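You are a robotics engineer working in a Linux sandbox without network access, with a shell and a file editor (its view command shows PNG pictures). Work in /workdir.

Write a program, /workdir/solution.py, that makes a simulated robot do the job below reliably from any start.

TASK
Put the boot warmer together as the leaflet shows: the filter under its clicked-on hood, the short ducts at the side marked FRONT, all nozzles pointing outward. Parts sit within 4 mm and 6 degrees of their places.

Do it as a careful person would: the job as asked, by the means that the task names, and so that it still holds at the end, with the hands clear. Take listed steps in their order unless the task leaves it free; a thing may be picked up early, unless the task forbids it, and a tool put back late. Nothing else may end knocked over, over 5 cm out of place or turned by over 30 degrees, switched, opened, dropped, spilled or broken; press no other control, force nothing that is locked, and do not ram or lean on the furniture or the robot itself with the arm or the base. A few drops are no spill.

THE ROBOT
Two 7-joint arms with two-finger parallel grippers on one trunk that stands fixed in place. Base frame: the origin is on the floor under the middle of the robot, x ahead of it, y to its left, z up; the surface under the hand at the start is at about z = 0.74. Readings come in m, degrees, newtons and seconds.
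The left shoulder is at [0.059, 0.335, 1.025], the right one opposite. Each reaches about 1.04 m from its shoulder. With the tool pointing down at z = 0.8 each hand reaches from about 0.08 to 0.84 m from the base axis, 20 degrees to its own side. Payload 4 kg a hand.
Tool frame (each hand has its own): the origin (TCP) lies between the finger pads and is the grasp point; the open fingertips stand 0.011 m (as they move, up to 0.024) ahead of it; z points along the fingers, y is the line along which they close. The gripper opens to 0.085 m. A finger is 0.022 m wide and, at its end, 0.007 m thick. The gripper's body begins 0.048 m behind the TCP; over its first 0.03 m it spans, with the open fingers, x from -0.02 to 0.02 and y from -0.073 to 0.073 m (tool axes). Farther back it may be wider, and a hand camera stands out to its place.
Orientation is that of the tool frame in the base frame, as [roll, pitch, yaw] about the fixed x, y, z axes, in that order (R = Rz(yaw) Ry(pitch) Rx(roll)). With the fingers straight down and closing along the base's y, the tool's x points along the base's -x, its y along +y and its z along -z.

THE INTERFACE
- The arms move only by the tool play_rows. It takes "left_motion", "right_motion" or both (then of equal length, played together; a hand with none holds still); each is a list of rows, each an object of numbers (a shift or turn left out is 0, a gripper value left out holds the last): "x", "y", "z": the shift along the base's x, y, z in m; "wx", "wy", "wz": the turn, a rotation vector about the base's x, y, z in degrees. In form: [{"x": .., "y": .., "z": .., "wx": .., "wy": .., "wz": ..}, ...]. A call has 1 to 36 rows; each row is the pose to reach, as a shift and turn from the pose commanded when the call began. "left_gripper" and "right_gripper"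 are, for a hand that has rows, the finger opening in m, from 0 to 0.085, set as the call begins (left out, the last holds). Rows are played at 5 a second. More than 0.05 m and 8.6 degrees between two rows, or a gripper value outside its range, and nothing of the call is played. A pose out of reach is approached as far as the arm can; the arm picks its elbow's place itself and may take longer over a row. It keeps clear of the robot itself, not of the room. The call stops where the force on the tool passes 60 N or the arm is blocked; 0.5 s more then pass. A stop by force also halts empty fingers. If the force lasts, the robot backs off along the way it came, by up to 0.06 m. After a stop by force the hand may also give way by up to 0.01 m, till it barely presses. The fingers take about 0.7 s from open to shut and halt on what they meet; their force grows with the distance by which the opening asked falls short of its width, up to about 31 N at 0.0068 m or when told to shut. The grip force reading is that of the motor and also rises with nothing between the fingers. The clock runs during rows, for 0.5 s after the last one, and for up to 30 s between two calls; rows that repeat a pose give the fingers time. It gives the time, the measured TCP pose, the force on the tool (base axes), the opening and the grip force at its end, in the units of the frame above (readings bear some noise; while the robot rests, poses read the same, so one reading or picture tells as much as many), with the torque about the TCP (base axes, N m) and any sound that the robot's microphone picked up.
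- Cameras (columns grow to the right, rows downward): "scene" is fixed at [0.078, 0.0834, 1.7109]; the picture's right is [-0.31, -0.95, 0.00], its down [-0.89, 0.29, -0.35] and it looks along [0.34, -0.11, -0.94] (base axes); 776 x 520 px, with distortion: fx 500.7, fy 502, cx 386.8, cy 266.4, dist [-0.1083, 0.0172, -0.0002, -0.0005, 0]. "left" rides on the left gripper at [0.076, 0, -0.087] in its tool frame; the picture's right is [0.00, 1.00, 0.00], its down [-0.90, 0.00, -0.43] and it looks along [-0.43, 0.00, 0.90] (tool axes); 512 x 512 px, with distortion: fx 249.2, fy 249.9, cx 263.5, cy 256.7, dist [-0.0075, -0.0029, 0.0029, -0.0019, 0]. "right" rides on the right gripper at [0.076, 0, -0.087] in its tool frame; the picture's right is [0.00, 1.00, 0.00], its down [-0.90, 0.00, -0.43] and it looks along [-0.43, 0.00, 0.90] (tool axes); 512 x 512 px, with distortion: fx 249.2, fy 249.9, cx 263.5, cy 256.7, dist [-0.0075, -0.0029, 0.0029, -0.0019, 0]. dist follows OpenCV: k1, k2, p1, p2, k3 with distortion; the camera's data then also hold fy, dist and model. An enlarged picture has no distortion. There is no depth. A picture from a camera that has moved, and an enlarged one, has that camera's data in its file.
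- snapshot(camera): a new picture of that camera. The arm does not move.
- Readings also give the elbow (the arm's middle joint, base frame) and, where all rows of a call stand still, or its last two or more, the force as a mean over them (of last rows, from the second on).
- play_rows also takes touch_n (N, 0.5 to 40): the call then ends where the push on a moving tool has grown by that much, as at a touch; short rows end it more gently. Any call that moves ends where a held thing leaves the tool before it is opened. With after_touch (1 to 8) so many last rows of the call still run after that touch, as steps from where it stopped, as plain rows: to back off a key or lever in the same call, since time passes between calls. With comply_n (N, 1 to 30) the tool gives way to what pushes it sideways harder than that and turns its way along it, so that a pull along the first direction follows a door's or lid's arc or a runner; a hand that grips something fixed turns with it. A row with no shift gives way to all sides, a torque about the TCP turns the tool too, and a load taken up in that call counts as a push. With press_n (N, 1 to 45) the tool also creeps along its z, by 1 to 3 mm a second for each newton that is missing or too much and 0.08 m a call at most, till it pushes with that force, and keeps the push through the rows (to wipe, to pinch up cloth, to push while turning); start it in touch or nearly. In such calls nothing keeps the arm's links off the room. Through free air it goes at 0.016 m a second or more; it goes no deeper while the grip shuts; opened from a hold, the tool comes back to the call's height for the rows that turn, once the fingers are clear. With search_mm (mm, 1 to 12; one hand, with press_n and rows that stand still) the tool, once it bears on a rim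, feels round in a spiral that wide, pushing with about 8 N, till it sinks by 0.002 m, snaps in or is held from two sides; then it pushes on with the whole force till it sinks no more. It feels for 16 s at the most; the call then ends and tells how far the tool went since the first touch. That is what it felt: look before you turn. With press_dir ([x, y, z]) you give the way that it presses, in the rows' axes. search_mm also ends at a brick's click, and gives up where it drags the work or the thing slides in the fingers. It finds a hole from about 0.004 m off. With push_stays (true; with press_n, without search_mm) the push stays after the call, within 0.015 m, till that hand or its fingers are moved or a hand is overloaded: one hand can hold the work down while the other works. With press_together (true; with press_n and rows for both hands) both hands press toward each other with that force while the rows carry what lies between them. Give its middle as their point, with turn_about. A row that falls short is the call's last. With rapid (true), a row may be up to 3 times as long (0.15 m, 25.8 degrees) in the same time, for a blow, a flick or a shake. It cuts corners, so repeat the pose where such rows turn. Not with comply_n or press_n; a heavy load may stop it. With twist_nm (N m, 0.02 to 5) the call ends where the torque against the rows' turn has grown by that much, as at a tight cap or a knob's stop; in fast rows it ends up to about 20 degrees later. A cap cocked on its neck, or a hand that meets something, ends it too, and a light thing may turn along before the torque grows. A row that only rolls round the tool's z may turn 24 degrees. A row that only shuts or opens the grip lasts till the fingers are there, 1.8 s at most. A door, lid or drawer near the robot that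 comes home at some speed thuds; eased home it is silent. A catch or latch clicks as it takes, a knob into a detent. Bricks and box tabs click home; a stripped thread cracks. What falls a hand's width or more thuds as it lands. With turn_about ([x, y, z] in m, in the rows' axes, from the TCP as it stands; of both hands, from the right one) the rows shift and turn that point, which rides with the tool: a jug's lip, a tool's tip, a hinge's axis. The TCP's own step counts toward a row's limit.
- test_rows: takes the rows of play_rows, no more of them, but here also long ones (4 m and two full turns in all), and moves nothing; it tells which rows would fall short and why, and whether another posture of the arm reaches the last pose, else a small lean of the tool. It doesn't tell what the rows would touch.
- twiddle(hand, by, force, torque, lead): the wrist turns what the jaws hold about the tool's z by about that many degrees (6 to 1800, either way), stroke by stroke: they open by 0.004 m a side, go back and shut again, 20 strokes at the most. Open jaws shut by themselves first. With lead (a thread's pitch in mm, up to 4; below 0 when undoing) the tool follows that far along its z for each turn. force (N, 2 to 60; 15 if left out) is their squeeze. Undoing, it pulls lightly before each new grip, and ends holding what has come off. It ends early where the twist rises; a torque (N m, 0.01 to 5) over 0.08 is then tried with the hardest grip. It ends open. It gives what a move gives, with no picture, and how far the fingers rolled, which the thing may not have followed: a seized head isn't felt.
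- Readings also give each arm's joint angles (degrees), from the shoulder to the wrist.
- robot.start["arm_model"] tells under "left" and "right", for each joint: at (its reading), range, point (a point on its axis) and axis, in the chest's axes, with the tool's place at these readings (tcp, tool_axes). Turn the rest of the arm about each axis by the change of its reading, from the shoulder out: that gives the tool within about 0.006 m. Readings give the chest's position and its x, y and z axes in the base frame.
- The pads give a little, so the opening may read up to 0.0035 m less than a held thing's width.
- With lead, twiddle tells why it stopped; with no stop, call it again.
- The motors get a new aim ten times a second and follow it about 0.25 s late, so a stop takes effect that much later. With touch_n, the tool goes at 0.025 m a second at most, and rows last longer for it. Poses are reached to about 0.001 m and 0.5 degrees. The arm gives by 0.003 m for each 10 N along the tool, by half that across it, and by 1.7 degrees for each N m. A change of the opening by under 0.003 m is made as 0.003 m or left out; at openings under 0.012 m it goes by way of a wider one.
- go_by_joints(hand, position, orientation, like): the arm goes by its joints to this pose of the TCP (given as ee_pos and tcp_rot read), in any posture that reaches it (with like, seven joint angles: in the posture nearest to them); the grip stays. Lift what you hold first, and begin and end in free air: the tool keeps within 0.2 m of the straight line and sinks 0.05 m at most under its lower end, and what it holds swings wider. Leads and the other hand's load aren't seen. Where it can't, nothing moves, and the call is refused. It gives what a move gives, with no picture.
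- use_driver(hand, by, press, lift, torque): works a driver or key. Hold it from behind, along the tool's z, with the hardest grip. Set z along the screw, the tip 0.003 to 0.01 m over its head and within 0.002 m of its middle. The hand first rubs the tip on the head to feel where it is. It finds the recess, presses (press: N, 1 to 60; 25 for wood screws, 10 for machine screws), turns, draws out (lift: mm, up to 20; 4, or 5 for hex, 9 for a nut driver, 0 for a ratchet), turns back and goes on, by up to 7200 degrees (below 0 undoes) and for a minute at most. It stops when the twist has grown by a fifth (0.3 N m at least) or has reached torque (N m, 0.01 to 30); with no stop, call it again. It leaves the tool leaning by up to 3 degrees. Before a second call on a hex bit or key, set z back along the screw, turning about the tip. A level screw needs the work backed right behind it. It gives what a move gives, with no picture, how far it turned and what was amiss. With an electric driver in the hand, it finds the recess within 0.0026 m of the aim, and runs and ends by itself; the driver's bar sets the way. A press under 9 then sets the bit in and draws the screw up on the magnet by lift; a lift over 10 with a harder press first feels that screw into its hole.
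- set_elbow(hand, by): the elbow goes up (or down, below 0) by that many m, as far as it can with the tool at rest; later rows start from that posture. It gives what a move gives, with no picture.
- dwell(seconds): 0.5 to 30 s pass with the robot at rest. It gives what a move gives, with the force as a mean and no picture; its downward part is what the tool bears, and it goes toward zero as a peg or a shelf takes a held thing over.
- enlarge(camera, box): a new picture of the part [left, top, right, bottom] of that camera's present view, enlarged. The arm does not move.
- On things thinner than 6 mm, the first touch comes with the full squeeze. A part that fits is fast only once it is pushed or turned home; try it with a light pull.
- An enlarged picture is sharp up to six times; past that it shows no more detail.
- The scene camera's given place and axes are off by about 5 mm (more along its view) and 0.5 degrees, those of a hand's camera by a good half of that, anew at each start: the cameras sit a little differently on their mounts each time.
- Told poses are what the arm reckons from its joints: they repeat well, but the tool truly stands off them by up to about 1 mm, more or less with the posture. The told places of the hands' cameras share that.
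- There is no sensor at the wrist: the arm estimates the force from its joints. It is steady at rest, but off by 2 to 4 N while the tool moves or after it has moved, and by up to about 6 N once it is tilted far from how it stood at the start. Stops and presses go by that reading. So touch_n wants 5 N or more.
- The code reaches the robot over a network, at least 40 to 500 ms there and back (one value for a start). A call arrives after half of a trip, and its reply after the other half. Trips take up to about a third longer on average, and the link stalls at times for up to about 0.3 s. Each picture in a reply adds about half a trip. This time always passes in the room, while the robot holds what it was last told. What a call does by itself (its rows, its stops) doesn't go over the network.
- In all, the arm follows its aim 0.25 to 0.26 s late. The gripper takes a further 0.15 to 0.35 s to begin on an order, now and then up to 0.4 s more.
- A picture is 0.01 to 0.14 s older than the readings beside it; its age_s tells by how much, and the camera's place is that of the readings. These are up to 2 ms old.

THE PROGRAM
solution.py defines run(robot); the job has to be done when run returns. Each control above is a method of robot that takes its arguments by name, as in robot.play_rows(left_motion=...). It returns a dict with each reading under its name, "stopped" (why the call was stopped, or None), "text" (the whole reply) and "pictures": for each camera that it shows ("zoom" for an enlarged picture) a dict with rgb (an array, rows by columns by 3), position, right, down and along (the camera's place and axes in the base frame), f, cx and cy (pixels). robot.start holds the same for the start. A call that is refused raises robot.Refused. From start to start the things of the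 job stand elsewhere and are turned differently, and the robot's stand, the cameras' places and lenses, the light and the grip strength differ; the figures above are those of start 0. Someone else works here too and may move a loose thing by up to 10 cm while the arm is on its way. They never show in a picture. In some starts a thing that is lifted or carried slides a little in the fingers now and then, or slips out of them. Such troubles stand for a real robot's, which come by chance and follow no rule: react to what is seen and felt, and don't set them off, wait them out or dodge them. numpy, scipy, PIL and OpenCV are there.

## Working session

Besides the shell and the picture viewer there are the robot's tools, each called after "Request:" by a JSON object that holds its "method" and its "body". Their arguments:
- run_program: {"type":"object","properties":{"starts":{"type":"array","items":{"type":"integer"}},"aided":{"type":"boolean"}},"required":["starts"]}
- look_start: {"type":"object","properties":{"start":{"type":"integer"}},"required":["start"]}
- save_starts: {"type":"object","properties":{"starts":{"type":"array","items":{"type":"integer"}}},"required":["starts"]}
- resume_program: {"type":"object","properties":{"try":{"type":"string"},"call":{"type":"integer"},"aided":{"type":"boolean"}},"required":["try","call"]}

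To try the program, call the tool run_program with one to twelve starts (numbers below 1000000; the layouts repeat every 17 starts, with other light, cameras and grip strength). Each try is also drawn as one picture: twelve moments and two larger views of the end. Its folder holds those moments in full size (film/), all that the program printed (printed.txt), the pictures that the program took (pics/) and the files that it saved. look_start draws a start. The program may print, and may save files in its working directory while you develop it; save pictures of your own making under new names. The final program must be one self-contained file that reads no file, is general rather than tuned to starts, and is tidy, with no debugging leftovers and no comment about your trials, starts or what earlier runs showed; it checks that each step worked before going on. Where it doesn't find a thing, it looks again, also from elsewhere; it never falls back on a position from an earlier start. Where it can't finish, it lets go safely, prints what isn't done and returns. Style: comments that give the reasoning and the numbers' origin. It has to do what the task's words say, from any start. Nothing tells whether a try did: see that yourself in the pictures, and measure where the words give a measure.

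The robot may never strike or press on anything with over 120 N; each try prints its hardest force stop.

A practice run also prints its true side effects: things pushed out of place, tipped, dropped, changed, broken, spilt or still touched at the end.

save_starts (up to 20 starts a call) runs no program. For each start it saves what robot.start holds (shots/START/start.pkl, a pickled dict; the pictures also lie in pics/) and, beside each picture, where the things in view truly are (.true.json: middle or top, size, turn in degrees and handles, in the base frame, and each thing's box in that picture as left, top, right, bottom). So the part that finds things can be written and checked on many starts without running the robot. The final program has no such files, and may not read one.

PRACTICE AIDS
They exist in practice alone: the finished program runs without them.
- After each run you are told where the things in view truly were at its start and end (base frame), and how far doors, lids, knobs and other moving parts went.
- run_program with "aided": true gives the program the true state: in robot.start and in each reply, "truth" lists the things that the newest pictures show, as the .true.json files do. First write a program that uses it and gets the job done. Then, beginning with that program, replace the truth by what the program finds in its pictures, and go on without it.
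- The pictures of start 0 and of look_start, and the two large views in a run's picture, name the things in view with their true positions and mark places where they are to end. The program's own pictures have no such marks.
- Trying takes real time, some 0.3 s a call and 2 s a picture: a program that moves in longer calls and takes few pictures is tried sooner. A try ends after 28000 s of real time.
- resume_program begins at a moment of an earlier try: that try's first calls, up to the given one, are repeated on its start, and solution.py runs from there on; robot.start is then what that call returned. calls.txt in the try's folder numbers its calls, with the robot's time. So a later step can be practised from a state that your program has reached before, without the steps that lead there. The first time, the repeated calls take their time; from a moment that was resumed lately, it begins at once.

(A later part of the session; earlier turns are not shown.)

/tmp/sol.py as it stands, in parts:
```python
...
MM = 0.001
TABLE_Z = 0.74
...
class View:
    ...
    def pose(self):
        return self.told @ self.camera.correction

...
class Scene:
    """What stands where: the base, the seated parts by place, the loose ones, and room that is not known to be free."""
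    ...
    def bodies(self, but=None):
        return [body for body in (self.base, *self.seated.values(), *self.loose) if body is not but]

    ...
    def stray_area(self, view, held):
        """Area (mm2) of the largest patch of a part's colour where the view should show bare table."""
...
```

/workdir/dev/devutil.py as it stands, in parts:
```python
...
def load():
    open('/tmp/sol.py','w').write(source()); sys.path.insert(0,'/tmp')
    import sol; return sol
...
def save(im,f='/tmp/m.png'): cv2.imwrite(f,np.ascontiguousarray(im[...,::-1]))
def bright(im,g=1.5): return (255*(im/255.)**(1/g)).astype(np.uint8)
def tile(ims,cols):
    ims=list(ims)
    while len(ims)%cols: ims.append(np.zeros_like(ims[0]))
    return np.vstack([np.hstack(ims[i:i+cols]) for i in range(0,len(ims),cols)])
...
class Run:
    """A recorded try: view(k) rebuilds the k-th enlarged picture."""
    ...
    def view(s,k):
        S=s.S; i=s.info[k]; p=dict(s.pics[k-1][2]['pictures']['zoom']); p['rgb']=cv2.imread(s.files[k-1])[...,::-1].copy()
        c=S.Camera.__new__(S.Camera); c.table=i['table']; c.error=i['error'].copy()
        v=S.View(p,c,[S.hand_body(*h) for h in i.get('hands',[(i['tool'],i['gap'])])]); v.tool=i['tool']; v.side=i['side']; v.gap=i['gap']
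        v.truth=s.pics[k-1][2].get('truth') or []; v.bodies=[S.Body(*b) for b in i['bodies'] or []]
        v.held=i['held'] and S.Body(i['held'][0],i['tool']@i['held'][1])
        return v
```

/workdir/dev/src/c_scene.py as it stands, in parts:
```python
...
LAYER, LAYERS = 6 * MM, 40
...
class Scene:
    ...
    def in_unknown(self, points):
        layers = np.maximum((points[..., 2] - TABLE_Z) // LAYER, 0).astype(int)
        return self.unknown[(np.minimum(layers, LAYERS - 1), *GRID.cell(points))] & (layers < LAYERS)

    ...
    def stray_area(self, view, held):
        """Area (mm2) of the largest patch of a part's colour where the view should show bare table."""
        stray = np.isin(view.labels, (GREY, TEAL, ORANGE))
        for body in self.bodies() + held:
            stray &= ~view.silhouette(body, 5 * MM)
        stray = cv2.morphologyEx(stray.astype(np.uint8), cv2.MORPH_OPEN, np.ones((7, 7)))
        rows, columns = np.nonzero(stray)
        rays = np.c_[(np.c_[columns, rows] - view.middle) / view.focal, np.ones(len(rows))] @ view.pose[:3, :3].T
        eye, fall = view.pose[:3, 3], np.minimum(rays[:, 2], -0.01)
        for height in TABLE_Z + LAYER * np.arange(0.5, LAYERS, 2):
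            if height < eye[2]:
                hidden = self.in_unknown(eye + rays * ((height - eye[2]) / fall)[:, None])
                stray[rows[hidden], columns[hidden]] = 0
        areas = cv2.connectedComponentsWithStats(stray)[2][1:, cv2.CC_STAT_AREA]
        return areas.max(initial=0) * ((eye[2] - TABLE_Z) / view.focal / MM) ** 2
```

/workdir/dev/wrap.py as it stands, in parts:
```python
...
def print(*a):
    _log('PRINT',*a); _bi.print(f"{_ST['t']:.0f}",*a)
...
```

```bash
cd /workdir/dev && cat src/f_job.py
```

```text
# ---------------------------------------------------------------- the job

# Survey stations of the left hand, mirrored for the right: (x and y from the base, heading, tilt).
# Their different headings are what tells a camera's own error from the base's place.
STATIONS = [(-0.15, 0.14, 205, 12), (-0.07, 0.03, -10, 0), (0.02, 0.19, 80, 5)]
FURTHER_STATIONS = [(0.12, 0.25, 150, 25), (-0.08, 0.33, 210, 10), (-0.25, 0.25, 100, -5), (-0.2, 0.02, 215, 0)]
# How far each part has to sink from its first possible touch.
SINKS = {"filter": 34 * MM, "hood": 16 * MM, "long duct": SPIGOT * MM, "short duct": SPIGOT * MM, "nozzle": SPIGOT * MM}
# A held part is measured this far over its first touch, which leaves room for it to have slid down.
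HOVER = 28 * MM
HOOD = 1  # its number among the places


class Job:
    def __init__(self, robot):
        self.link = Link(robot)
        self.arms = {side: Arm(self.link, side) for side in SIDE}
        self.scene = None
        self.calibrated = False
        self.plan = None  # the carry that is under way
        self.refuge = None  # where on the table its part can be put if that fails
        self.alarms = 0  # surveys called for by the surroundings since a part was last seated
        self.hood_tries = 0

    # ---- getting about and looking

    def other(self, arm):
        return next(other for other in self.arms.values() if other is not arm)

    def look(self, arm, *bodies):
        return View(arm.picture_of(*bodies), arm.camera, [hand_body(each.tool, each.gap) for each in self.arms.values()])

    def park(self, arm):
        """Beside the robot, out of the other arm's way."""
        pose = hand_down([0.4, 0.6 * SIDE[arm.side], HIGH], 0)
        if apart(arm.tool, pose)[0] > 10 * MM:
            arm.swing_over(pose)

    def travel(self, arm, goal):
        """Bring the hand over a pose, high enough to pass over any loose part wherever it may now stand."""
        floor = max([TABLE_Z + BASE_TOP * MM] + [body.corners[:, 2].max() for body in self.scene.loose]) + 15 * MM
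        if not arm.held:
            arm.swing_over(goal)
        arm.travel(goal, self.scene.bodies(), floor)

    def tour(self, middle, stations, base=None):
        """Whole views from the stations round middle and, if the base is given, enlarged ones of it."""
        whole, enlarged = [], []
        for arm in sorted(self.arms.values(), key=lambda arm: abs(arm.tool[1, 3] - middle[1])):
            sign = SIDE[arm.side]
            self.park(self.other(arm))
            for x, y, heading, tilt in stations:
                arm.swing_over(hand_down([middle[0] + x, middle[1] + sign * y, HIGH], sign * heading, tilt))
                if arm.gap < 0.08:
                    arm.set_gap(0.085)
                whole.append(self.look(arm))
                if base:
                    enlarged.append(self.look(arm, base))
        return whole, enlarged

    def calibrate(self):
        """Correct the cameras' mounts by the base and by their own finger pads; returns the whole views taken."""
        cameras = [arm.camera for arm in self.arms.values()]
        for camera in cameras:
            camera.error = np.zeros(6)
        views = [self.look(arm) for arm in self.arms.values()]
        base = find_base(views) or find_base(self.tour([0.55, 0], STATIONS + FURTHER_STATIONS)[0])
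        if base is None:
            raise Trouble("the base is not to be seen")
        pads = []
        for arm in self.arms.values():
            arm.set_gap(0.03)
            body = pads_body(arm.tool, arm.gap)
            pads.append((View(arm.picture_of(body), arm.camera, []), body))
        whole, enlarged = self.tour(base.centre, STATIONS, base)
        rounds = [(7, False), (4, False), (2, False)] + FINE
        base = fit(base, enlarged, [], STANDING, rounds, cameras=cameras)[0]
        # From that far, a camera's shift and its tilt look alike; the pads, close by, tell them apart.
        for view, body in pads:
            line_up_camera(view, body)
        base = fit(base, enlarged, [], STANDING, rounds, cameras=cameras, fixed=pads)[0]
        # The arms' own errors come to 2 mm at this range; a view that is off by more shows that the base was moved.
        for view in enlarged:
            alone, residue = fit(base, [view], [], STANDING, rounds)
            if residue > 0.4 or apart(alone.pose, base.pose)[0] > 3.5 * MM:
                raise Trouble("the base did not stay in place")
        self.calibrated = True
        return whole

    def survey(self, thorough):
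        """Find everything anew. If a part is missing, look again and from more places."""
        for stations in [STATIONS + FURTHER_STATIONS] if thorough else [STATIONS, STATIONS + FURTHER_STATIONS]:
            if self.calibrated:
                views = self.tour(self.scene.base.centre if self.scene else [0.55, 0], stations)[0]
            else:
                views = self.calibrate()
            base = find_base(views)
            if base:
                base = fit(base, views, [], STANDING, FINE)[0]
                # Once parts stand on the base they shade its label.
                base = turned_like(base, self.scene.base) if self.scene else face_front(base, views)
            if base:
                self.scene = Scene(views, base, list(self.scene.seated) if self.scene else [])
                if len(self.scene.seated) + len(self.scene.loose) == len(PLACES):
                    return
        if not base:
            raise Trouble("the base and its FRONT label are not to be seen")

    def check_surroundings(self, arm):
        """Take a whole view, and make sure that nothing in it has been moved.

        A patch that two fresh surveys have not explained is glare or shade, and does not hold the work up.
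        """
        view = self.look(arm)
        # 600 mm2 is a third of the smallest part's top view.
        if self.alarms < 2 and (self.scene.misses_a_part(view, arm.load()) or self.scene.stray_area(view, arm.load()) > 600):
            self.alarms += 1
            raise Trouble("something seems to have been moved")
        return view

    def side_view(self, arm, body):
        """The other hand's view of a body, with the base in the same picture."""
        base = self.scene.base
        return aligned(self.look(self.other(arm), body, base), base, self.scene.bodies(but=base) + [body])

    # ---- picking up

    def pick(self, arm, plan):
        """Take the plan's part; returns False if the close look calls for a new plan."""
        scene, part, grip = self.scene, plan.part, plan.grip
        others = scene.bodies(but=part)
        # The last look is from 12 mm short of the part, so that little time is left for it to be moved.
        back = finger_reach(grip.width) - carry(inverse(grip.pose), part.shape.corners)[:, 2].min() + 12 * MM
        near = drawn_back(part.pose @ grip.pose, back)
        self.travel(arm, drawn_back(part.pose @ grip.pose, max(back, 70 * MM)))
        self.check_surroundings(arm)
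        arm.move(near, opened(grip, SPARE_ON))
        view = self.look(arm, part)
        part = right_way_up(refit(part, [view], others), view, others)
        scene.loose[scene.loose.index(plan.part)] = part
        if offset(part, plan.part)[1] > 25:
            return False
        tool = part.pose @ grip.pose
        arm.settle(drawn_back(tool, back))
        # The force reading wavers as the arm moves, so one early stop is no proof of a touch.
        if arm.feel_to(tool) > 2 * MM and arm.feel_to(tool) > 2 * MM:
            arm.move(drawn_back(tool, back))
            raise Trouble(f"the hand met something on its way to the {part.kind}")
        arm.settle(tool)
        arm.set_gap(0)
        # The pads give, so the opening reads up to 3.5 mm less than the width.
        if not -4 * MM < arm.gap - grip.width < 2 * MM:
            self.release(arm)
            raise Trouble(f"the fingers did not close on the {part.kind}")
        scene.loose.remove(part)
        arm.held = part.at(inverse(grip.pose))
        arm.follow(line_between(arm.tool, shifted(tool, 30 * MM * Z), step=10 * MM))
        return True

    # ---- putting in place

    def find_held(self, arm, view):
        known = arm.load()[0]
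        body = held_fit(known, arm.tool, view, self.side_view(arm, known), self.scene.bodies())
        if body is None:
            raise Trouble(f"cannot see how the {known.kind} sits in the fingers")
        arm.held = known.at(inverse(arm.tool) @ body.pose)

    def seat_goal(self, place, like):
        """The place's goal as last measured, the same way round as like."""
        goal = seat(self.scene.base, place)
        if goal.kind == "nozzle":
            # A duct has some play in its socket, and the nozzle goes where the duct really is.
            duct = self.scene.seated[GOES_ON[place]]
            goal = goal.at(duct.pose @ inverse(seat(self.scene.base, GOES_ON[place]).pose) @ goal.pose)
        return turned_like(goal, like)

    def measure_seat(self, arm, place, views):
        scene = self.scene
        scene.move_base(refit(scene.base, views, scene.bodies(but=scene.base) + arm.load()))
        if PLACES[place][0] == "nozzle":
            under = GOES_ON[place]
            others = scene.bodies(but=scene.seated[under]) + arm.load()
            scene.seated[under] = fit(seat(scene.base, under), views, others, (1, 1, 0.05, 0.05, 0.05, 1), FINE)[0]

    def line_up(self, arm, goal, height, place=None):
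        """Hold the part at that height over its goal; returns the tool pose that would put it there.

        The arm's error changes with its pose, so part and seat are measured again after any large correction.
        """
        for _ in range(4):
            whole, close = self.check_surroundings(arm), self.look(arm, goal, *arm.load())
            if place is not None:
                self.measure_seat(arm, place, [whole, close])
                goal = self.seat_goal(place, goal)
            self.find_held(arm, close)
            tool = goal.pose @ inverse(arm.held.pose)
            if hand_body(tool, arm.gap).clearance(self.scene.bodies()) < 0.5 * MM:
                raise Trouble(f"the {goal.kind} has slid too far in the fingers")
            distance, angle = apart(arm.tool, shifted(tool, height * Z))
            arm.settle(shifted(tool, height * Z))
            if distance < 15 * MM and angle < 3:
                break
        return tool

    def release(self, arm):
        arm.held = None
        arm.set_gap(min(arm.gap + SPARE_OFF, 0.085))
        arm.move(drawn_back(arm.tool, 70 * MM), step=15 * MM)

    def insert(self, arm, place, goal):
        scene, sink = self.scene, SINKS[goal.kind]
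        if place == HOOD:
            self.link.clicked = False
        self.travel(arm, shifted(goal.pose @ inverse(arm.held.pose), (sink + HOVER) * Z))
        for attempt in range(4):
            tool = self.line_up(arm, goal, sink + HOVER, place)
            # The arm yields, so it has to aim some 6 mm too deep for the seat to be felt.
            high = arm.feel_to(shifted(tool, -6 * MM * Z)) - 6 * MM
            if high > sink - 4 * MM and attempt:
                # Feeling round is for the rim only: on a part that is in, it drags the base along.
                arm.press(10, search_mm=3)
            elif 2.5 * MM < high <= sink - 4 * MM:
                arm.press(12)
            # The part's height in the fingers is known to 3 mm; a part that is this far in drops home by itself.
            if arm.tool[2, 3] - tool[2, 3] < 5.5 * MM:
                break
            arm.move(at_height(arm.tool, tool[2, 3] + sink + HOVER))
        else:
            raise Trouble(f"the {goal.kind} does not go in")
        if place == HOOD and not self.link.clicked:
            # Beyond some 30 N the hood slides in the fingers.
            arm.press_till_click((12, 20, 27))
        self.release(arm)
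        goal = seat(scene.base, place)
        others = [body for body in scene.bodies() if not (place == HOOD and body.kind == "filter")]
        body = seated_fit(goal, [self.look(arm, goal), self.side_view(arm, goal)], others)
        if body is None:
            raise Trouble(f"the {goal.kind} does not sit in its place")
        scene.seated[place] = body

    def click_hood(self):
        """Push the hood home with the shut fingertips, which can push harder than a grip."""
        scene = self.scene
        top = seat(scene.base, HOOD).corners[:, 2].max()
        others = scene.bodies(but=scene.seated[HOOD])
        tools = [hand_down([*scene.base.centre[:2], top + finger_reach(0)], heading) for heading in range(0, 360, 15)]
        tools = [tool for tool in tools if hand_body(tool, 0).clearance(others) > 4 * MM]
        for side, tool in sorted(itertools.product(SIDE, tools), key=lambda choice: strain(*choice, 10))[:1]:
            arm = self.arms[side]
            self.park(self.other(arm))
            self.travel(arm, shifted(tool, HOVER * Z))
            self.check_surroundings(arm)
            arm.set_gap(0)
            arm.settle(shifted(tool, HOVER * Z))
            if arm.feel_to(shifted(tool, -6 * MM * Z)) < 12 * MM:
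                arm.press_till_click((20, 32, 45))
            arm.move(shifted(tool, 70 * MM * Z))

    def set_down(self, arm, goal):
        """Stand the held part on the table at goal."""
        self.travel(arm, shifted(goal.pose @ inverse(arm.held.pose), HOVER * Z))
        tool = self.line_up(arm, goal, HOVER)
        if arm.feel_to(shifted(tool, -6 * MM * Z)) > 10 * MM:
            raise Trouble(f"the {goal.kind} met something over the table")
        self.release(arm)
        self.scene.loose.append(refit(goal, [self.look(arm, goal)], self.scene.bodies()))

    def let_go(self, arm):
        """After trouble: put what the hand holds on table that is seen to be bare, by feel."""
        choices = plans(self.scene, arm.load(), table_goals(self.scene, self.refuge, [-Z]), self.refuge,
                        grips=[self.plan.grip], sides=[arm.side])
        with contextlib.suppress(Trouble):
            self.park(self.other(arm))
        for goal in itertools.chain([self.refuge], (plan.goal for plan in itertools.islice(choices, 0, 30, 5))):
            with contextlib.suppress(Trouble):
                # What has been moved may be the base with everything on it, so the way leads over that height.
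                arm.travel(goal.pose @ inverse(arm.held.pose), self.scene.bodies(), 0.99)
                labels = self.look(arm).tally(goal, self.scene.bodies() + arm.load()).sum(0)
                if labels[TABLE] >= 0.85 * labels.sum():
                    arm.move(shifted(goal.pose @ inverse(arm.held.pose), 130 * MM * Z))
                    break
            if not arm.held:
                return
        arm.feel_to(shifted(arm.tool, (TABLE_Z - 15 * MM - arm.load()[0].corners[:, 2].min()) * Z))
        self.release(arm)

    # ---- the order of work

    def next_plan(self, place):
        """What to carry next for this place, and whether it goes there or first to the table."""
        scene = self.scene
        goal = seat(scene.base, place)
        parts = [part for part in scene.loose if part.kind == goal.kind]
        if not parts:
            raise Trouble(f"no {goal.kind} is to be seen")
        in_the_way = [part for part in scene.loose if part.corners[:, 2].min() > TABLE_Z + 15 * MM]
        plan = None if in_the_way else next(plans(scene, parts, [goal], None, SEATING_LEAN), None)
        if plan:
            return plan, True
        neighbours = sorted((part for part in scene.loose if part not in parts),
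                            key=lambda part: min(np.linalg.norm(part.centre - body.centre) for body in parts + [goal]))
        for part in in_the_way + parts + neighbours[:3]:
            plan = detour(scene, part, goal if part in parts else None)
            if plan:
                return plan, False
        raise Trouble(f"found no way to take hold of a {goal.kind}")

    def fill(self, place):
        for _ in range(8):
            self.plan, direct = self.next_plan(place)
            self.refuge = self.plan.part if direct else self.plan.goal
            arm = self.arms[self.plan.side]
            self.other(arm).swing_over(watching_pose(self.other(arm), self.scene, self.plan))
            if not self.pick(arm, self.plan):
                continue
            if direct:
                return self.insert(arm, place, self.plan.goal)
            self.set_down(arm, self.plan.goal)
        raise Trouble(f"the {PLACES[place][0]} could not be brought to its place")

    def secure_hood(self):
        """A hood that doesn't click even under the fingertips sits askew, and is put on anew, twice at most."""
        while not self.link.clicked and self.hood_tries < 3:
            self.click_hood()
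            self.hood_tries += 1
            if not self.link.clicked and self.hood_tries < 3:
                self.scene.loose.append(self.scene.seated.pop(HOOD))
                self.fill(HOOD)

    def not_done(self):
        missing = [PLACES[place][0] for place in range(len(PLACES)) if not self.scene or place not in self.scene.seated]
        return missing + ([] if self.link.clicked else ["the hood's click"])

    def assemble(self):
        setbacks = 0  # troubles in a row with no part seated in between
        for _ in range(30):
            try:
                for arm in self.arms.values():
                    if arm.held:
                        self.let_go(arm)
                if setbacks > 6:
                    break
                self.survey(thorough=setbacks > 2)
                if len(self.scene.seated) == len(PLACES) and (self.link.clicked or self.hood_tries == 3):
                    break
                for place in range(len(PLACES)):
                    if place not in self.scene.seated:
                        self.fill(place)
                        setbacks = self.alarms = 0
                    if place == HOOD:
                        self.secure_hood()
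            except Trouble as trouble:
                print(f"Looking again: {trouble}.")
                setbacks += 1
        for arm in self.arms.values():
            with contextlib.suppress(Trouble):
                self.park(arm)
        print("Not done: " + ", ".join(self.not_done()) if self.not_done() else "The boot warmer is put together.")


def run(robot):
    Job(robot).assemble()
```

```bash
cd /workdir/dev && cat wrap.py build.py sumlog.sh devutil.py t7.py t13.py t14.py
```

```text
# ================= development logging (not part of the final program) =================
import pickle as _pk, time as _tm, traceback as _tb, builtins as _bi
_LOG=open('log.txt','w'); _REC=[]; _T0=_tm.time(); _ST={'t':0,'truth':None,'pic':0}
_KIND={'boot warmer base':'base','long air duct':'long duct','short air duct':'short duct','orange nozzle':'nozzle','charcoal filter':'filter','filter hood':'hood'}
def _log(*a):
    _LOG.write(f"[{_ST['t']:6.1f} c{len(_REC)} p{_ST['pic']}] "+' '.join(str(x) for x in a)+'\n'); _LOG.flush()
def print(*a):
    _log('PRINT',*a); _bi.print(f"{_ST['t']:.0f}",*a)
def _r(v,k=1e3,d=1): return np.round(np.asarray(v,float)*k,d).tolist()
def _vs(b):
    T=[t for t in _ST['truth'] or [] if _KIND.get(t['name'])==b.kind]
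    if not T: return ''
    t=min(T,key=lambda t:np.linalg.norm(np.array(t['centre'])-b.centre))
    return f"vs truth {_r(b.centre-t['centre'])} yaw {(bearing(b.pose[:3,0])-t['yaw']+90)%180-90:.1f} lean {lean_of(b):.1f}/{t['tilt']}"
class _Robot:
    def __init__(s,r): s._r=r; s.start=r.start; s.Refused=r.Refused
    def __getattr__(s,name):
        f=getattr(s._r,name)
        def call(**k):
            try: r=f(**k)
            except s.Refused as e:
                _log('REFUSED',name,e); _REC.append((name,k,None)); raise
            _ST['t']=r.get('t',_ST['t'])
            if r.get('truth'): _ST['truth']=r['truth']+[t for t in _ST['truth'] or [] if not any(u['name']==t['name'] and np.linalg.norm(np.subtract(u['centre'],t['centre']))<.03 for u in r['truth'])][:15]
            q={a:b for a,b in r.items() if a!='pictures'}
            if r.get('pictures'):
                _ST['pic']+=1
                q['pictures']={c:{a:b for a,b in p.items() if a!='rgb'} for c,p in r['pictures'].items()}
            _REC.append((name,k,q))
            if name!='play_rows' and (r.get('heard') or r['stopped']): _log('  ',name,r['stopped'],r.get('heard'))
            if name=='play_rows' and ((r['stopped'] and 'as much as was asked' not in r['stopped']) or r.get('heard') or 'press_n' in k):
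                h='left' if 'left_motion' in k else 'right'
                _log('   play',{a:b for a,b in k.items() if 'motion' not in a},'z',_r(r[h+'_ee_pos']),'F',r[h+'_contact_force'],(r['stopped'] or '')[:90],'HEARD '+str(r['heard']) if r.get('heard') else '',[l[:150] for l in r['text'].split('\n') if 'first touch' in l] or '')
            return r
        return call
def _hook(owner,name,after=None,before=None):
    f=owner[name] if isinstance(owner,dict) else getattr(owner,name)
    def g(*a,**k):
        c=before(*a,**k) if before else None
        r=f(*a,**k)
        if after: after(r,c,*a,**k)
        return r
    if isinstance(owner,dict): owner[name]=g
    else: setattr(owner,name,g)
_SC=[]
_hook(globals(),'agreement',lambda r,c,*a:_SC.append(round(float(r[0]),2)))
def _tilt(t): return int(round(np.degrees(np.arcsin(-t[2,0]))))
_hook(Job,'next_plan',lambda r,c,j,place:_log(f'PLAN place {place}',r[0].part.kind,'direct' if r[1] else 'DETOUR',r[0].side,'w',_r(r[0].grip.width),'tilt',_tilt(r[0].part.pose@r[0].grip.pose),_tilt(r[0].goal.pose@r[0].grip.pose),'from',_r(r[0].part.centre,d=0),f'lean {lean_of(r[0].part):.0f}','to',_r(r[0].goal.centre,d=0),f'lean {lean_of(r[0].goal):.0f}',f'real {_tm.time()-_T0:.0f}'))
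def _clr(*a): _SC.clear()
_hook(globals(),'refit',lambda r,c,b,*a:_log('  refit',b.kind,_r(r.centre-b.centre),f'{apart(r.pose,b.pose)[1]:.1f}',_SC[-3:],_vs(r)),_clr)
def _held(r,c,j,arm,v):
    _log('  held',_r(arm.held.centre-c.centre),'turn',_r(turn_between(c.pose,arm.held.pose),1),'n',(len(_SC)-9)//2,max(_SC[:9]),_SC[9:11],_vs(arm.load()[0]))
def _held0(j,arm,v): _SC.clear(); return arm.held
_hook(globals(),'offset',lambda r,c,a,b:_ST.__setitem__('off',(_r(a.centre-b.centre),round(float(r[1]),1))))
_hook(Job,'find_held',_held,_held0)
_hook(Arm,'feel_to',lambda r,c,arm,g:_log('  feel',_r(r),'F',arm.reading('contact_force')))
_hook(Arm,'set_gap',lambda r,c,arm,g:g==0 and _log('  gap',_r(arm.gap)))
def _sw(r,c,arm,g):
    j=np.array(arm.reading('joint angles')); m=posture(arm.side,arm.tool)[2]
    if abs(j-m).max()>25: _log('  swing',arm.side,j.round(),m.round())
_hook(Arm,'swing_over',_sw)
_hook(Scene,'stray_area',lambda r,c,*a:_log('  stray',int(r)) if r>150 else None)
def _seated(r,c,g,views,o):
    if len(views)<=2: _log('  seated?',g.kind,_SC[-1],_ST['off'],r is not None and _vs(r))
    else: _ST.setdefault('ss',[]).append(_SC[-1] if r else -_SC[-1])
_hook(globals(),'seated_fit',_seated)
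_hook(Scene,'__init__',lambda r,c,s,views,b,e:_log('SCENE',len(views),'views; base',_r(b.centre),f'{bearing(b.pose[:3,0]):.1f}','seated',sorted(s.seated),_ST['ss'][-10:],'loose',' '.join(f"{p.kind[:2]}{_r(p.centre,d=0)}{int(lean_of(p))}/{float(agreement(p,views,s.bodies(but=p))[0]):.2f}".replace('.0,',',').replace('.0]',']').replace(' ','') for p in s.loose)))
_PADS=[]
_hook(globals(),'line_up_camera',lambda r,c,v,p:_PADS.append((v,p)))
_hook(Job,'calibrate',lambda r,c,j:_log('CAL',[_r(a.camera.error/IN_SI,1,2) for a in j.arms.values()],[round(float(edges_in_place(p,[v],[])),2) for v,p in _PADS[-2:]]))
_hook(globals(),'right_way_up',lambda r,c,p,*a:COLOUR[p.kind]==GREY and _SC[-1]>_SC[-2]-.1 and _log('  way up',_SC[-2:]))
def _look(r,c,arm,*b):
    j=_ST.get('job'); sc=j and j.scene
    _ST.setdefault('views',{})[_ST['pic']]=dict(side=arm.side,tool=arm.tool,gap=arm.gap,hands=[(a.tool,a.gap) for a in j.arms.values()],error=arm.camera.error.copy(),table=arm.camera.table,held=arm.held and (arm.held.kind,arm.held.pose),loads=[(x.kind,x.pose) for a in j.arms.values() for x in a.load()],bodies=sc and [(x.kind,x.pose) for x in sc.bodies()],seated=sc and list(sc.seated),call=len(_REC))
_hook(Arm,'picture_of',_look)
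def run(robot):
    try:
        j=Job(_Robot(robot)); _ST['job']=j; j.assemble()
    except Exception:
        _log(_tb.format_exc()); _bi.print(_tb.format_exc()[-600:])
    finally:
        _log('END real',round(_tm.time()-_T0))
        _pk.dump(dict(rec=_REC,views=_ST.get('views'),start={k:v for k,v in robot.start.items() if k!='pictures'}),open('rec.pkl','wb'))
import sys
from devutil import source
s=source()
if 'final' not in sys.argv: s+=open('/workdir/dev/wrap.py').read()
open('/workdir/solution.py','w').write(s); compile(s,'s','exec'); print(len(s.splitlines()),'lines')
#!/bin/bash
# summary of a run number
for d in /workdir/runs/$1_*; do echo "== $(basename $d) $(grep -c PLAN $d/log.txt) plans, $(grep -c search_mm $d/log.txt) searches, $(grep -c '  held' $d/log.txt) looks, $(grep -c REFUSED $d/log.txt) refused; $(tail -1 $d/log.txt)"; grep "PRINT\|Traceback\|Error" $d/log.txt | grep -v "is put together" | cut -c1-150 | head -${2:-8}; done
import pickle,glob,numpy as np,cv2,sys,importlib,types,os
from scipy.spatial.transform import Rotation
def source():
    return '\n\n'.join(open(f).read().rstrip('\n')+'\n' for f in sorted(glob.glob('/workdir/dev/src/*.py')))
def load():
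    open('/tmp/sol.py','w').write(source()); sys.path.insert(0,'/tmp')
    import sol; return sol
KIND={'boot warmer base':'base','long air duct':'long duct','short air duct':'short duct','orange nozzle':'nozzle','charcoal filter':'filter','filter hood':'hood'}
def truth_bodies(S,truth):
    out=[]
    for t in truth:
        if t['name'] in KIND:
            k=KIND[t['name']]; R=S.turn(S.Z,t['yaw']); c=np.array(t['centre'])
            b=S.Body(k,S.pose_of(c-R@(S.SHAPES[k].centre if k!='base' else [0,0,.028]),R)); b.tilt=t['tilt']; b.true_centre=c; out.append(b)
    return out
def survey_data(n):
    d=pickle.load(open(glob.glob(f'/workdir/runs/00[89]_start{n}/survey.pkl')[0],'rb'))
    T={}
    for e in d:
        for t in e['truth'] or []: T[(t['name'],tuple(t['centre']))]=t
    return d,list(T.values())
STARTS=[102,103,105,106,107,108,109,110,111,113,116,117]
def save(im,f='/tmp/m.png'): cv2.imwrite(f,np.ascontiguousarray(im[...,::-1]))
def bright(im,g=1.5): return (255*(im/255.)**(1/g)).astype(np.uint8)
def tile(ims,cols):
    ims=list(ims)
    while len(ims)%cols: ims.append(np.zeros_like(ims[0]))
    return np.vstack([np.hstack(ims[i:i+cols]) for i in range(0,len(ims),cols)])
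def tool_of(S,r,h): return S.pose_of(r[h+'_ee_pos'],Rotation.from_euler('xyz',r[h+'_tcp_rot'],degrees=True).as_matrix())
def views_of(S,n):
    d,T=survey_data(n); cams={}
    for h in('left','right'):
        cams[h]=S.Camera(pickle.load(open(f'/workdir/shots/{n%17}/start.pkl','rb'))['pictures'][h] if 0 else [e for e in d if e['cam']==h][0]['pic'])
    V={'survey':[],'cal':[]}
    for e in d:
        if e['cam']!='scene':
            h=e['cam']; v=S.View(e['pic'],cams[h],[S.hand_body(tool_of(S,e['r'],h),e['r'][h+'_finger_gap'])]); v.hand=h; V[e['tag']].append(v)
    return V['survey'],V['cal'],cams,truth_bodies(S,T)
PAL=np.array([(120,100,60),(0,110,0),(255,255,255),(90,90,255),(0,255,255),(255,128,0),(0,0,0)],np.uint8)
def overlay(S,v,bodies,others=(),span=1.5,by_colour=False,g=1.5,k=1):
    im=bright(v.rgb,g)
    if k>1: im=cv2.resize(im,None,fx=k,fy=k,interpolation=cv2.INTER_CUBIC)
    for b in bodies:
        p,r,m,_=v.match(b,[o for o in list(bodies)+list(others) if o is not b],span*1e-3,by_colour)
        if not len(p): continue
        uv,_=v.project(p); n=S.unit(r@v.pose[:3,:2])
        for a,c in zip(uv,uv+n*m[:,None]):
            a=(a+.5)*k-.5; c=(c+.5)*k-.5
            ok=np.isfinite(c).all()
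            if ok: cv2.line(im,tuple((a*16).astype(int).tolist()),tuple((c*16).astype(int).tolist()),(255,255,0),1,cv2.LINE_AA,4)
            cv2.circle(im,tuple((a*16).astype(int).tolist()),14,(0,255,0) if ok else (255,0,255),-1,cv2.LINE_AA,4)
    return im
class Run:
    """A recorded try: view(k) rebuilds the k-th enlarged picture."""
    def __init__(s,S,name):
        s.S=S; s.dir=f'/workdir/runs/{name}'; d=pickle.load(open(s.dir+'/rec.pkl','rb')); s.rec=d['rec']; s.info=d['views']; s.start=d['start']
        s.files=sorted(glob.glob(s.dir+'/pics/*_zoom.png'),key=lambda f:int(os.path.basename(f).split('_')[0])); s.pics=[r for r in s.rec if r[0]=='enlarge' and r[2]]
    def view(s,k):
        S=s.S; i=s.info[k]; p=dict(s.pics[k-1][2]['pictures']['zoom']); p['rgb']=cv2.imread(s.files[k-1])[...,::-1].copy()
        c=S.Camera.__new__(S.Camera); c.table=i['table']; c.error=i['error'].copy()
        v=S.View(p,c,[S.hand_body(*h) for h in i.get('hands',[(i['tool'],i['gap'])])]); v.tool=i['tool']; v.side=i['side']; v.gap=i['gap']
        v.truth=s.pics[k-1][2].get('truth') or []; v.bodies=[S.Body(*b) for b in i['bodies'] or []]
        v.held=i['held'] and S.Body(i['held'][0],i['tool']@i['held'][1])
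        return v
from devutil import *
import time
from multiprocessing import Pool
S=load(); cv2.setNumThreads(1)
def desc(p):
    a=p.part.pose@p.grip.pose; b=p.goal.pose@p.grip.pose; l=lambda t:int(round(np.degrees(np.arcsin(-t[2,0]))))
    return f"{p.part.kind[:2]}:{p.side[0]}w{p.grip.width*1e3:.0f}t{l(a)}/{l(b)}c{p.grip.cost:.1f}"
def one(n):
    W,C,cams,B=views_of(S,n); t0=time.time()
    base=S.find_base(W)
    base,res=S.fit(base,C,[],S.STANDING,[(6,False),(4,False),(2,False)]+S.FINE,cameras=list(cams.values()))
    base=S.face_front(base,W+C)
    sc=S.Scene(W,base,[]); t1=time.time(); s=f'{n} {len(sc.seated)} {len(sc.loose)} spots {len(sc.free_spots())} stray {[int(sc.stray_area(v,[])) for v in W]} {[sc.gone_from(v,[]) for v in W if sc.gone_from(v,[])]}\n   '
    H=(sc.unknown*np.arange(1,41)[:,None,None]).max(0); im=np.dstack([H*6]*3).astype(np.uint8)
    for b in sc.bodies(): im[S.GRID.cell(S.carry(b.pose,b.shape.points))]=PAL[S.COLOUR[b.kind]] if b.kind!='base' else (255,0,0)
    for p in sc.free_spots(): cv2.circle(im,tuple(map(int,S.GRID.cell(p)))[::-1],3,(0,255,0),-1)
    for place in range(10):
        goal=S.seat(base,place); parts=[b for b in sc.loose if b.kind==goal.kind]
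        p=next(S.plans(sc,parts,[goal],None,S.SEATING_LEAN),None)
        if p is None:
            p=S.detour(sc,parts[0],goal)
            if p is None: s+=' NONE'; break
            s+=' ['+desc(p)+']'; sc.loose.remove(p.part); sc.loose.append(p.goal)
            p=next(S.plans(sc,[p.goal],[goal],None,S.SEATING_LEAN),None)
        s+=' '+desc(p); sc.loose.remove(p.part); sc.seated[place]=goal
    return s+f' t {t1-t0:.0f} {time.time()-t1:.0f}',im[::-1,::-1]
ims=[]
with Pool(2) as p:
    for s,im in p.imap(one,[int(a) for a in sys.argv[1:]] or STARTS): print(s); ims.append(im)
save(cv2.resize(tile(ims,4),None,fx=1.4,fy=1.4))
# held fits on recorded pairs, from the nominal grip
from devutil import *
import sys,time
S=load()
SC=[]; ag=S.edges_in_place
def agr(*a):
    r=ag(*a); SC.append(r); return r
S.edges_in_place=agr
for name in sys.argv[1:]:
    R=Run(S,name); nominal=None; lastk=-9; ok=[]
    for k,i in R.info.items():
        if not i['loads'] or i['held'] or not i['bodies'] or not R.info[k-1]['held']: continue
        v=R.view(k-1)
        if k-lastk>3: nominal=R.info[k-1]['held']
        lastk=k
        known=S.Body(nominal[0],v.tool@nominal[1])
        T=[t for t in truth_bodies(S,v.truth) if t.kind==known.kind]
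        if not T: continue
        t=min(T,key=lambda t:np.linalg.norm(t.true_centre-known.centre))
        side=S.aligned(R.view(k),v.bodies[0],v.bodies[1:]+[known]); sb=max(SC[-9:]); SC.clear()
        b=S.held_fit(known,v.tool,v,side,v.bodies); sc=np.reshape(SC,(-1,2))
        f=lambda x:np.round((x.centre-t.true_centre)@S.upright(v.tool)[:3,:3]*1e3,1)
        j=sc.sum(1).argmax()
        odd=b is None or len(sc)>5 or abs(f(b)).max()>2.5 or abs(S.lean_of(b)-t.tilt)>2 or abs(f(known)).max()>3
        if odd: print(name[-2:],k,known.kind[:5],int(np.degrees(np.arcsin(-v.tool[2,0]))),f'base {sb:.2f} known',f(known),sc[0].round(2),'best',j,sc[j].round(2),'n',len(sc),b and f(b),b and f"lean {S.lean_of(b):.1f}/{t.tilt}")
        else: ok.append(sc[0])
    print(name,len(ok),'ok; min',np.min(ok,0).round(2))
# stray area with WHITE on whole views (scene rebuilt from first survey)
from devutil import *
import sys
S=load()
for name in sys.argv[1:]:
    R=Run(S,name); ks=[k for k in (7,9,11,13,15,17)]
    views=[R.view(k) for k in ks]; last=R.view(19)
    for v in views: v.camera.error=[i['error'] for k,i in R.info.items() if k>18 and i['side']==v.side][0]
    sc=S.Scene(views,last.bodies[0],[]); out=[]
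    for k,i in R.info.items():
        if k>18 and i['bodies'] and R.pics[k-1][1]['box']==[0,0,512,512] and i['tool'][2,3]<1.09:
            v=R.view(k); sc.base=v.bodies[0]; sc.seated={}; sc.loose=v.bodies[1+len(i['seated']):]; sc.seated=dict(zip(i['seated'],v.bodies[1:]))
            h=[v.held] if v.held else []
            a=int(sc.stray_area(v,h)); m=sc.misses_a_part(v,h)
            if a>100 or m: out.append((k,a,m))
    print(name,out)
```

```bash
cd /workdir/dev && export OMP_NUM_THREADS=1 && grep -v "refit\|feel\|gap\|seated?" ../runs/012_start20/log.txt | cut -c1-260 | tail -40; python3 t14.py 012_start18 012_start21 012_start23 012_start25 012_start28 012_start31
```

```text
[ 392.9 c227 p69] PLAN place 4 short duct direct left w 32.6 tilt 0 0 from [678.0, 286.0, 773.0] lean 0 to [506.0, -33.0, 813.0] lean 0 real 379
[ 426.4 c244 p71]    play {} z [623.2, 187.3, 977.7] F [1.8, 0.7, -0.6] stopped in row 10 (left hand): the held thing left the tool; the commanded pose is now the HEARD thud 
[ 426.4 c244 p71] PRINT Looking again: the short duct slipped out of the fingers.
[ 484.9 c269 p77] SCENE 6 views; base [555.2, 25.7, 770.0] -96.1 seated [0, 1, 2, 3] [-0.0, 0.88, 0.78, 0.81, -0.19, -0.21, -0.13, -0.11, -0.08, -0.07] loose no[361,198,784]0/0.81 no[484,286,784]0/0.82 no[413,-134,784]0/0.80 no[450,-232,784]0/0.80 sh[657,-139,
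[ 484.9 c269 p77] PLAN place 4 short duct direct right w 32.6 tilt 20 20 from [657.0, -139.0, 773.0] lean 0 to [507.0, -34.0, 813.0] lean 0 real 450
[ 539.1 c287 p79]    play {} z [639.7, -130.5, 972.9] F [0.2, -0.7, 0.7] stopped in row 6 (right hand): the held thing left the tool; the commanded pose is now the HEARD thud 
[ 539.1 c287 p79] PRINT Looking again: the right hand did not get through: stopped in row 6 (right hand): the held thing left the tool; the commanded pose is now the measured one.
[ 599.6 c312 p85] SCENE 6 views; base [555.0, 25.5, 770.0] -96.1 seated [0, 1, 2, 3] [-0.0, 0.88, 0.77, 0.8, -0.17, -0.17, -0.12, -0.09, -0.06, -0.08] loose no[361,198,784]0/0.77 no[484,286,784]0/0.81 no[413,-134,784]0/0.80 no[450,-232,784]0/0.81 sh[655,-128,7
[ 599.6 c312 p85] PLAN place 4 short duct direct right w 32.6 tilt 10 10 from [655.0, -128.0, 773.0] lean 0 to [506.0, -34.0, 813.0] lean 0 real 525
[ 642.3 c331 p90]   held [0.8, -0.1, -0.1] turn [0.1, 0.5, -0.0] n 5 0.82 [0.86, 0.77] vs truth [0.8, -0.6, -0.5] yaw 0.3 lean 0.4/0
[ 646.6 c337 p93]   held [-0.0, 0.3, 0.0] turn [0.0, 0.2, 0.1] n 5 0.82 [0.84, 0.69] vs truth [1.7, 0.1, -0.3] yaw 0.2 lean 0.2/1
[ 658.1 c345 p95] PLAN place 5 short duct direct left w 44.6 tilt -50 40 from [717.0, 309.0, 755.0] lean 90 to [520.0, 94.0, 813.0] lean 0 real 567
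[ 701.9 c368 p100]   held [1.1, 0.0, -0.9] turn [-0.1, 0.1, 0.1] n 5 0.87 [0.82, 0.8] vs truth [0.0, 1.4, 0.7] yaw -0.3 lean 0.3/0
[ 706.1 c374 p103]   held [0.1, 0.2, -0.0] turn [0.0, -0.6, -0.0] n 5 0.89 [0.77, 0.81] vs truth [0.7, 1.5, 1.2] yaw -0.9 lean 0.8/1
[ 717.6 c382 p105] PLAN place 6 nozzle direct right w 32.6 tilt 0 0 from [450.0, -232.0, 784.0] lean 0 to [600.0, -45.0, 929.0] lean 0 real 612
[ 735.8 c389 p106]   stray 209
[ 757.2 c404 p110]   held [0.3, 0.1, -0.0] turn [-0.0, 0.0, 0.0] n 5 0.92 [0.9, 0.81] vs truth [0.6, -0.2, -0.3] yaw -0.2 lean 0.1/0
[ 766.3 c410 p112] PLAN place 7 nozzle direct left w 32.6 tilt 0 0 from [413.0, -134.0, 784.0] lean 0 to [614.0, 83.0, 929.0] lean 0 real 646
[ 789.3 c417 p113]   stray 154
[ 812.6 c433 p117]   held [0.6, 0.3, 0.0] turn [0.1, 1.4, 0.1] n 5 0.93 [0.74, 0.89] vs truth [-0.9, 0.3, -0.1] yaw 0.1 lean 1.5/0
[ 821.4 c441 p120]   held [-0.3, 0.4, 0.0] turn [-0.2, -1.1, -0.1] n 5 0.93 [0.73, 0.9] vs truth [-1.2, -0.6, -0.4] yaw -0.2 lean 1.0/1
[ 833.3 c449 p122] PLAN place 8 nozzle direct left w 32.6 tilt 0 0 from [484.0, 286.0, 784.0] lean 0 to [495.0, -32.0, 874.0] lean 0 real 694
[ 868.8 c468 p127]   held [-0.3, 0.3, 0.0] turn [0.1, 0.5, 0.1] n 5 0.88 [0.9, 0.87] vs truth [0.1, -0.1, -0.1] yaw 0.0 lean 0.6/0
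[ 880.3 c476 p129] PLAN place 9 nozzle direct left w 32.6 tilt 0 0 from [361.0, 198.0, 784.0] lean 0 to [509.0, 95.0, 874.0] lean 0 real 729
[ 925.9 c495 p131]    play {} z [455.5, 131.6, 950.1] F [1.2, 1.6, 0.5] stopped in row 16 (left hand): the held thing left the tool; the commanded pose is now the HEARD thud 
[ 925.9 c495 p131] PRINT Looking again: the nozzle slipped out of the fingers.
[ 986.6 c520 p137] SCENE 6 views; base [555.2, 25.7, 770.0] -96.0 seated [0, 1, 2, 3, 4, 5, 6, 7, 8] [-0.0, 0.87, 0.84, 0.8, 0.71, 0.74, 0.88, 0.88, 0.84, -0.08] loose no[420,43,773]162/0.80
[ 986.6 c520 p137] PRINT Looking again: found no way to take hold of a nozzle.
[1061.6 c540 p143] SCENE 6 views; base [555.2, 25.8, 770.0] -95.9 seated [0, 1, 2, 3, 4, 5, 6, 7, 8] [-0.0, 0.88, 0.82, 0.83, 0.75, 0.76, 0.89, 0.9, 0.83, -0.07] loose no[420,43,773]162/0.79
[1061.6 c540 p143] PRINT Looking again: found no way to take hold of a nozzle.
[1230.3 c584 p157] SCENE 14 views; base [555.2, 25.5, 770.0] -96.0 seated [0, 1, 2, 3, 4, 5, 6, 7, 8] [-0.0, 0.87, 0.83, 0.84, 0.79, 0.76, 0.88, 0.88, 0.84, -0.08] loose no[420,43,773]162/0.80
[1230.3 c584 p157] PRINT Looking again: found no way to take hold of a nozzle.
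[1394.7 c628 p171] SCENE 14 views; base [555.0, 25.5, 770.0] -96.0 seated [0, 1, 2, 3, 4, 5, 6, 7, 8] [-0.0, 0.86, 0.83, 0.83, 0.75, 0.76, 0.88, 0.88, 0.83, -0.09] loose no[420,43,773]162/0.81
[1394.7 c628 p171] PRINT Looking again: found no way to take hold of a nozzle.
[1558.3 c672 p185] SCENE 14 views; base [555.1, 25.4, 770.0] -96.0 seated [0, 1, 2, 3, 4, 5, 6, 7, 8] [-0.0, 0.87, 0.83, 0.79, 0.8, 0.75, 0.89, 0.88, 0.83, -0.09] loose no[420,43,774]162/0.81
[1558.3 c672 p185] PRINT Looking again: found no way to take hold of a nozzle.
[1721.1 c716 p199] SCENE 14 views; base [555.0, 25.4, 770.0] -96.0 seated [0, 1, 2, 3, 4, 5, 6, 7, 8] [-0.0, 0.86, 0.83, 0.82, 0.79, 0.76, 0.88, 0.87, 0.81, -0.09] loose no[420,43,773]162/0.81
[1721.1 c716 p199] PRINT Looking again: found no way to take hold of a nozzle.
[1744.5 c718 p199] PRINT Not done: nozzle
[1744.5 c718 p199] END real 1351
012_start18 [(21, 129, False), (29, 137, False), (41, 935, False), (49, 230, False), (51, 1534, False), (61, 824, False), (64, 814, False), (91, 116, False), (116, 350, False), (121, 159, False), (126, 197, False), (128, 123, False)]
012_start21 [(19, 267, False), (24, 173, False), (130, 216, False)]
012_start23 [(19, 1303, False), (26, 1366, False), (33, 1345, False), (43, 2444, False), (50, 1321, False), (57, 2408, False), (67, 531, False), (79, 549, False), (118, 465, False), (136, 253, False), (139, 346, False), (144, 380, False), (146, 375, False), (147, 2075, False), (154, 382, False), (156, 142, False), (157, 2425, False), (164, 392, False), (166, 132, False), (191, 145, False), (198, 425, False), (200, 292, False), (205, 348, False)]
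012_start25 [(29, 199, False), (81, 108, False)]
012_start28 [(71, 546, False), (74, 767, False), (84, 666, False), (94, 675, False), (97, 680, False), (118, 249, False)]
012_start31 [(19, 381, False), (26, 379, False), (33, 387, False), (43, 173, False), (63, 122, False)]
```

```bash
cd /workdir/dev && export OMP_NUM_THREADS=1 && cat > t18.py <<'E'
from devutil import *
import sys,inspect
S=load()
src=inspect.getsource(S.Scene.stray_area).replace("        areas =","        self.mask=stray.copy()\n        areas =")
import textwrap; exec(textwrap.dedent(src),S.__dict__); S.Scene.stray_area=S.stray_area
ims=[]
for a in sys.argv[1:]:
    name,kk=a.split(':')
    R=Run(S,name); ks=[k for k in (7,9,11,13,15,17)]
    views=[R.view(k) for k in ks]; last=R.view(19)
    for v in views: v.camera.error=[i['error'] for k,i in R.info.items() if k>18 and i['side']==v.side][0]
    sc=S.Scene(views,last.bodies[0],[])
    for k in map(int,kk.split(',')):
        i=R.info[k]; v=R.view(k); sc.base=v.bodies[0]; sc.loose=v.bodies[1+len(i['seated']):]; sc.seated=dict(zip(i['seated'],v.bodies[1:]))
        h=[v.held] if v.held else []
        print(name,k,sc.stray_area(v,h)); im=bright(v.rgb); 
        c=cv2.findContours(sc.mask,cv2.RETR_LIST,cv2.CHAIN_APPROX_NONE)[0]; cv2.drawContours(im,c,-1,(255,0,255),1); ims.append(cv2.resize(im,(512,512)))
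save(tile(ims,3))
E
python3 t18.py 012_start18:41,51,61 012_start23:19,43 012_start28:74
```

```text
012_start18 41 935.2188061777154
012_start18 51 1534.1835966691442
012_start18 61 824.9905721310836
012_start23 19 1303.0708761200774
012_start23 43 2444.1293823094657
012_start28 74 767.2139568862647
```

View /tmp/m.png

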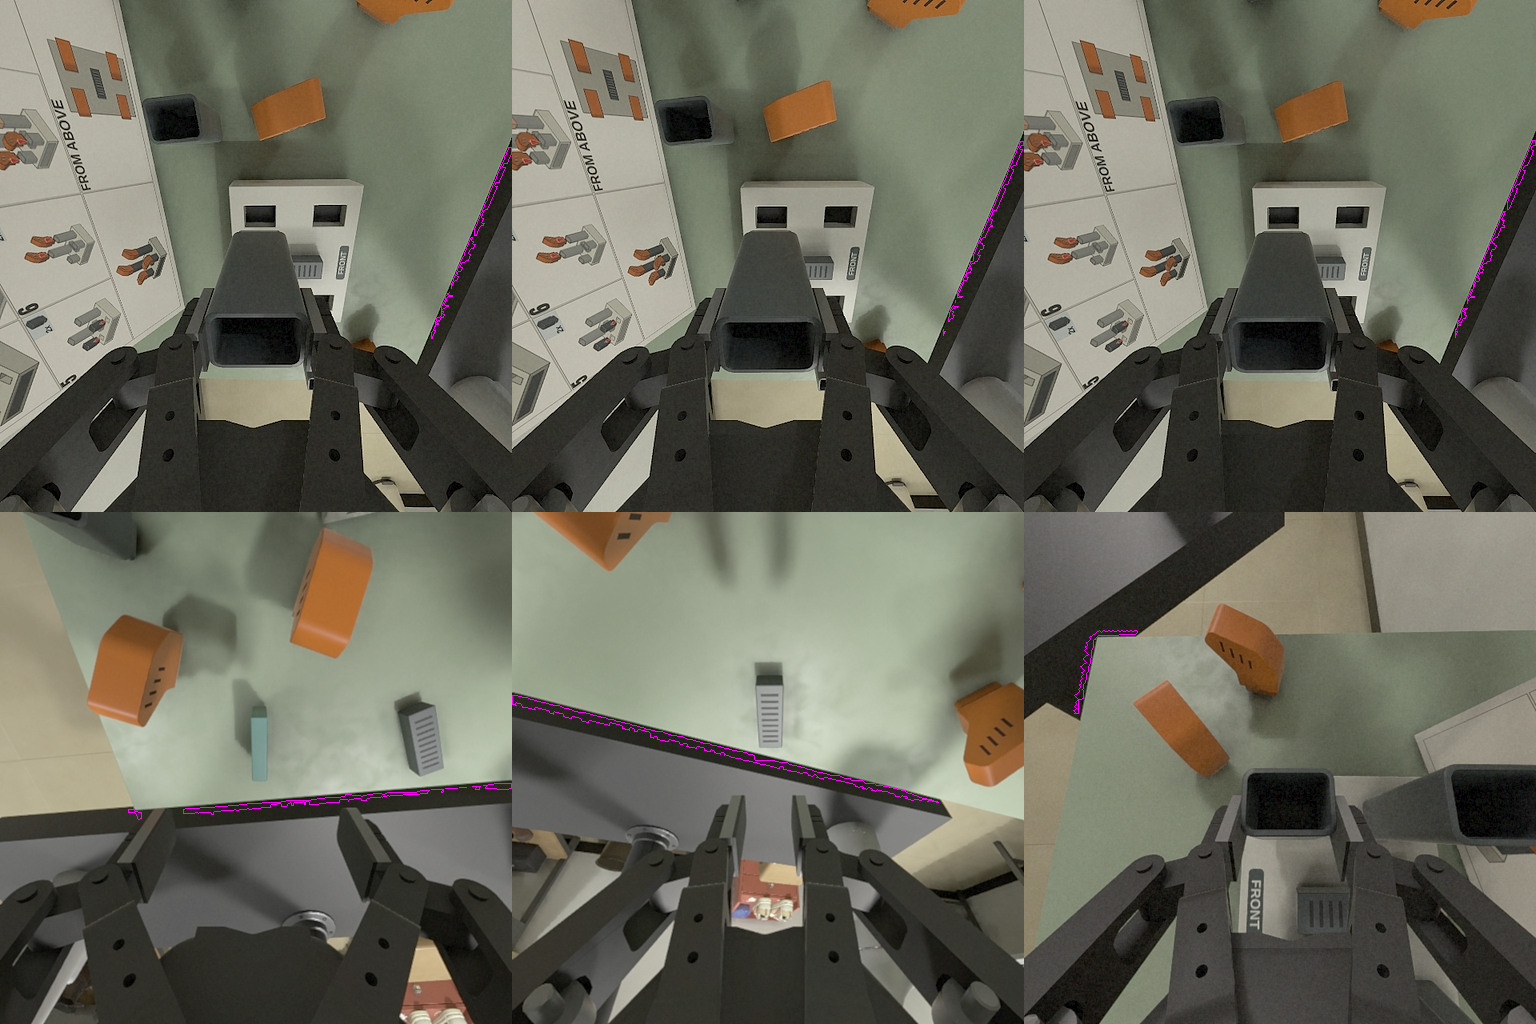

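```bash
cd /workdir/dev && export OMP_NUM_THREADS=1 && python3 - <<'E'
import re
p='src/c_scene.py'; s=open(p).read()
old=s[s.index("        stray = cv2.morphologyEx(stray.astype(np.uint8), cv2.MORPH_OPEN, np.ones((7, 7)))"):]
new='''        rows, columns = np.nonzero(stray)
        rays = np.c_[(np.c_[columns, rows] - view.middle) / view.focal, np.ones(len(rows))] @ view.pose[:3, :3].T
        eye, fall = view.pose[:3, 3], np.minimum(rays[:, 2], -0.01)
        for height in TABLE_Z + LAYER * np.arange(0.5, LAYERS, 2):
            if height < eye[2]:
                hidden = self.in_unknown(eye + rays * ((height - eye[2]) / fall)[:, None])
                stray[rows[hidden], columns[hidden]] = False
        # No part is under 14 mm wide, so thinner strips, as along the table's edge, don't count.
        pixel = (eye[2] - TABLE_Z) / view.focal / MM
        disc = cv2.getStructuringElement(cv2.MORPH_ELLIPSE, (int(12 / pixel) | 1,) * 2)
        stray = cv2.morphologyEx(stray.astype(np.uint8), cv2.MORPH_OPEN, disc)
        return cv2.connectedComponentsWithStats(stray)[2][1:, cv2.CC_STAT_AREA].max(initial=0) * pixel ** 2
'''
s=s.replace(old,new); open(p,'w').write(s)
E
time python3 t14.py 012_start18 012_start20 012_start21 012_start23 012_start24 012_start25 012_start28 012_start31
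```

```text
012_start18 []
012_start20 []
012_start21 [(24, 143, False)]
012_start23 [(144, 371, False), (147, 903, False), (154, 373, False), (157, 1041, False), (164, 366, False)]
012_start24 []
012_start25 [(29, 158, False)]
012_start28 []
012_start31 [(19, 103, False), (33, 103, False)]
real	2m1.644s
user	1m56.183s
sys	0m1.049s
```

```bash
cd /workdir/dev && export OMP_NUM_THREADS=1 && sed -i 's/src=inspect.getsource(S.Scene.stray_area).*/src=inspect.getsource(S.Scene.stray_area).replace("        return cv2","        self.mask=stray.copy()\\n        return cv2")/' t18.py && python3 t18.py 012_start23:144,147,157
```

```text
012_start23 144 371.153914661466
012_start23 147 903.2394224824432
012_start23 157 1041.7051998264963
```

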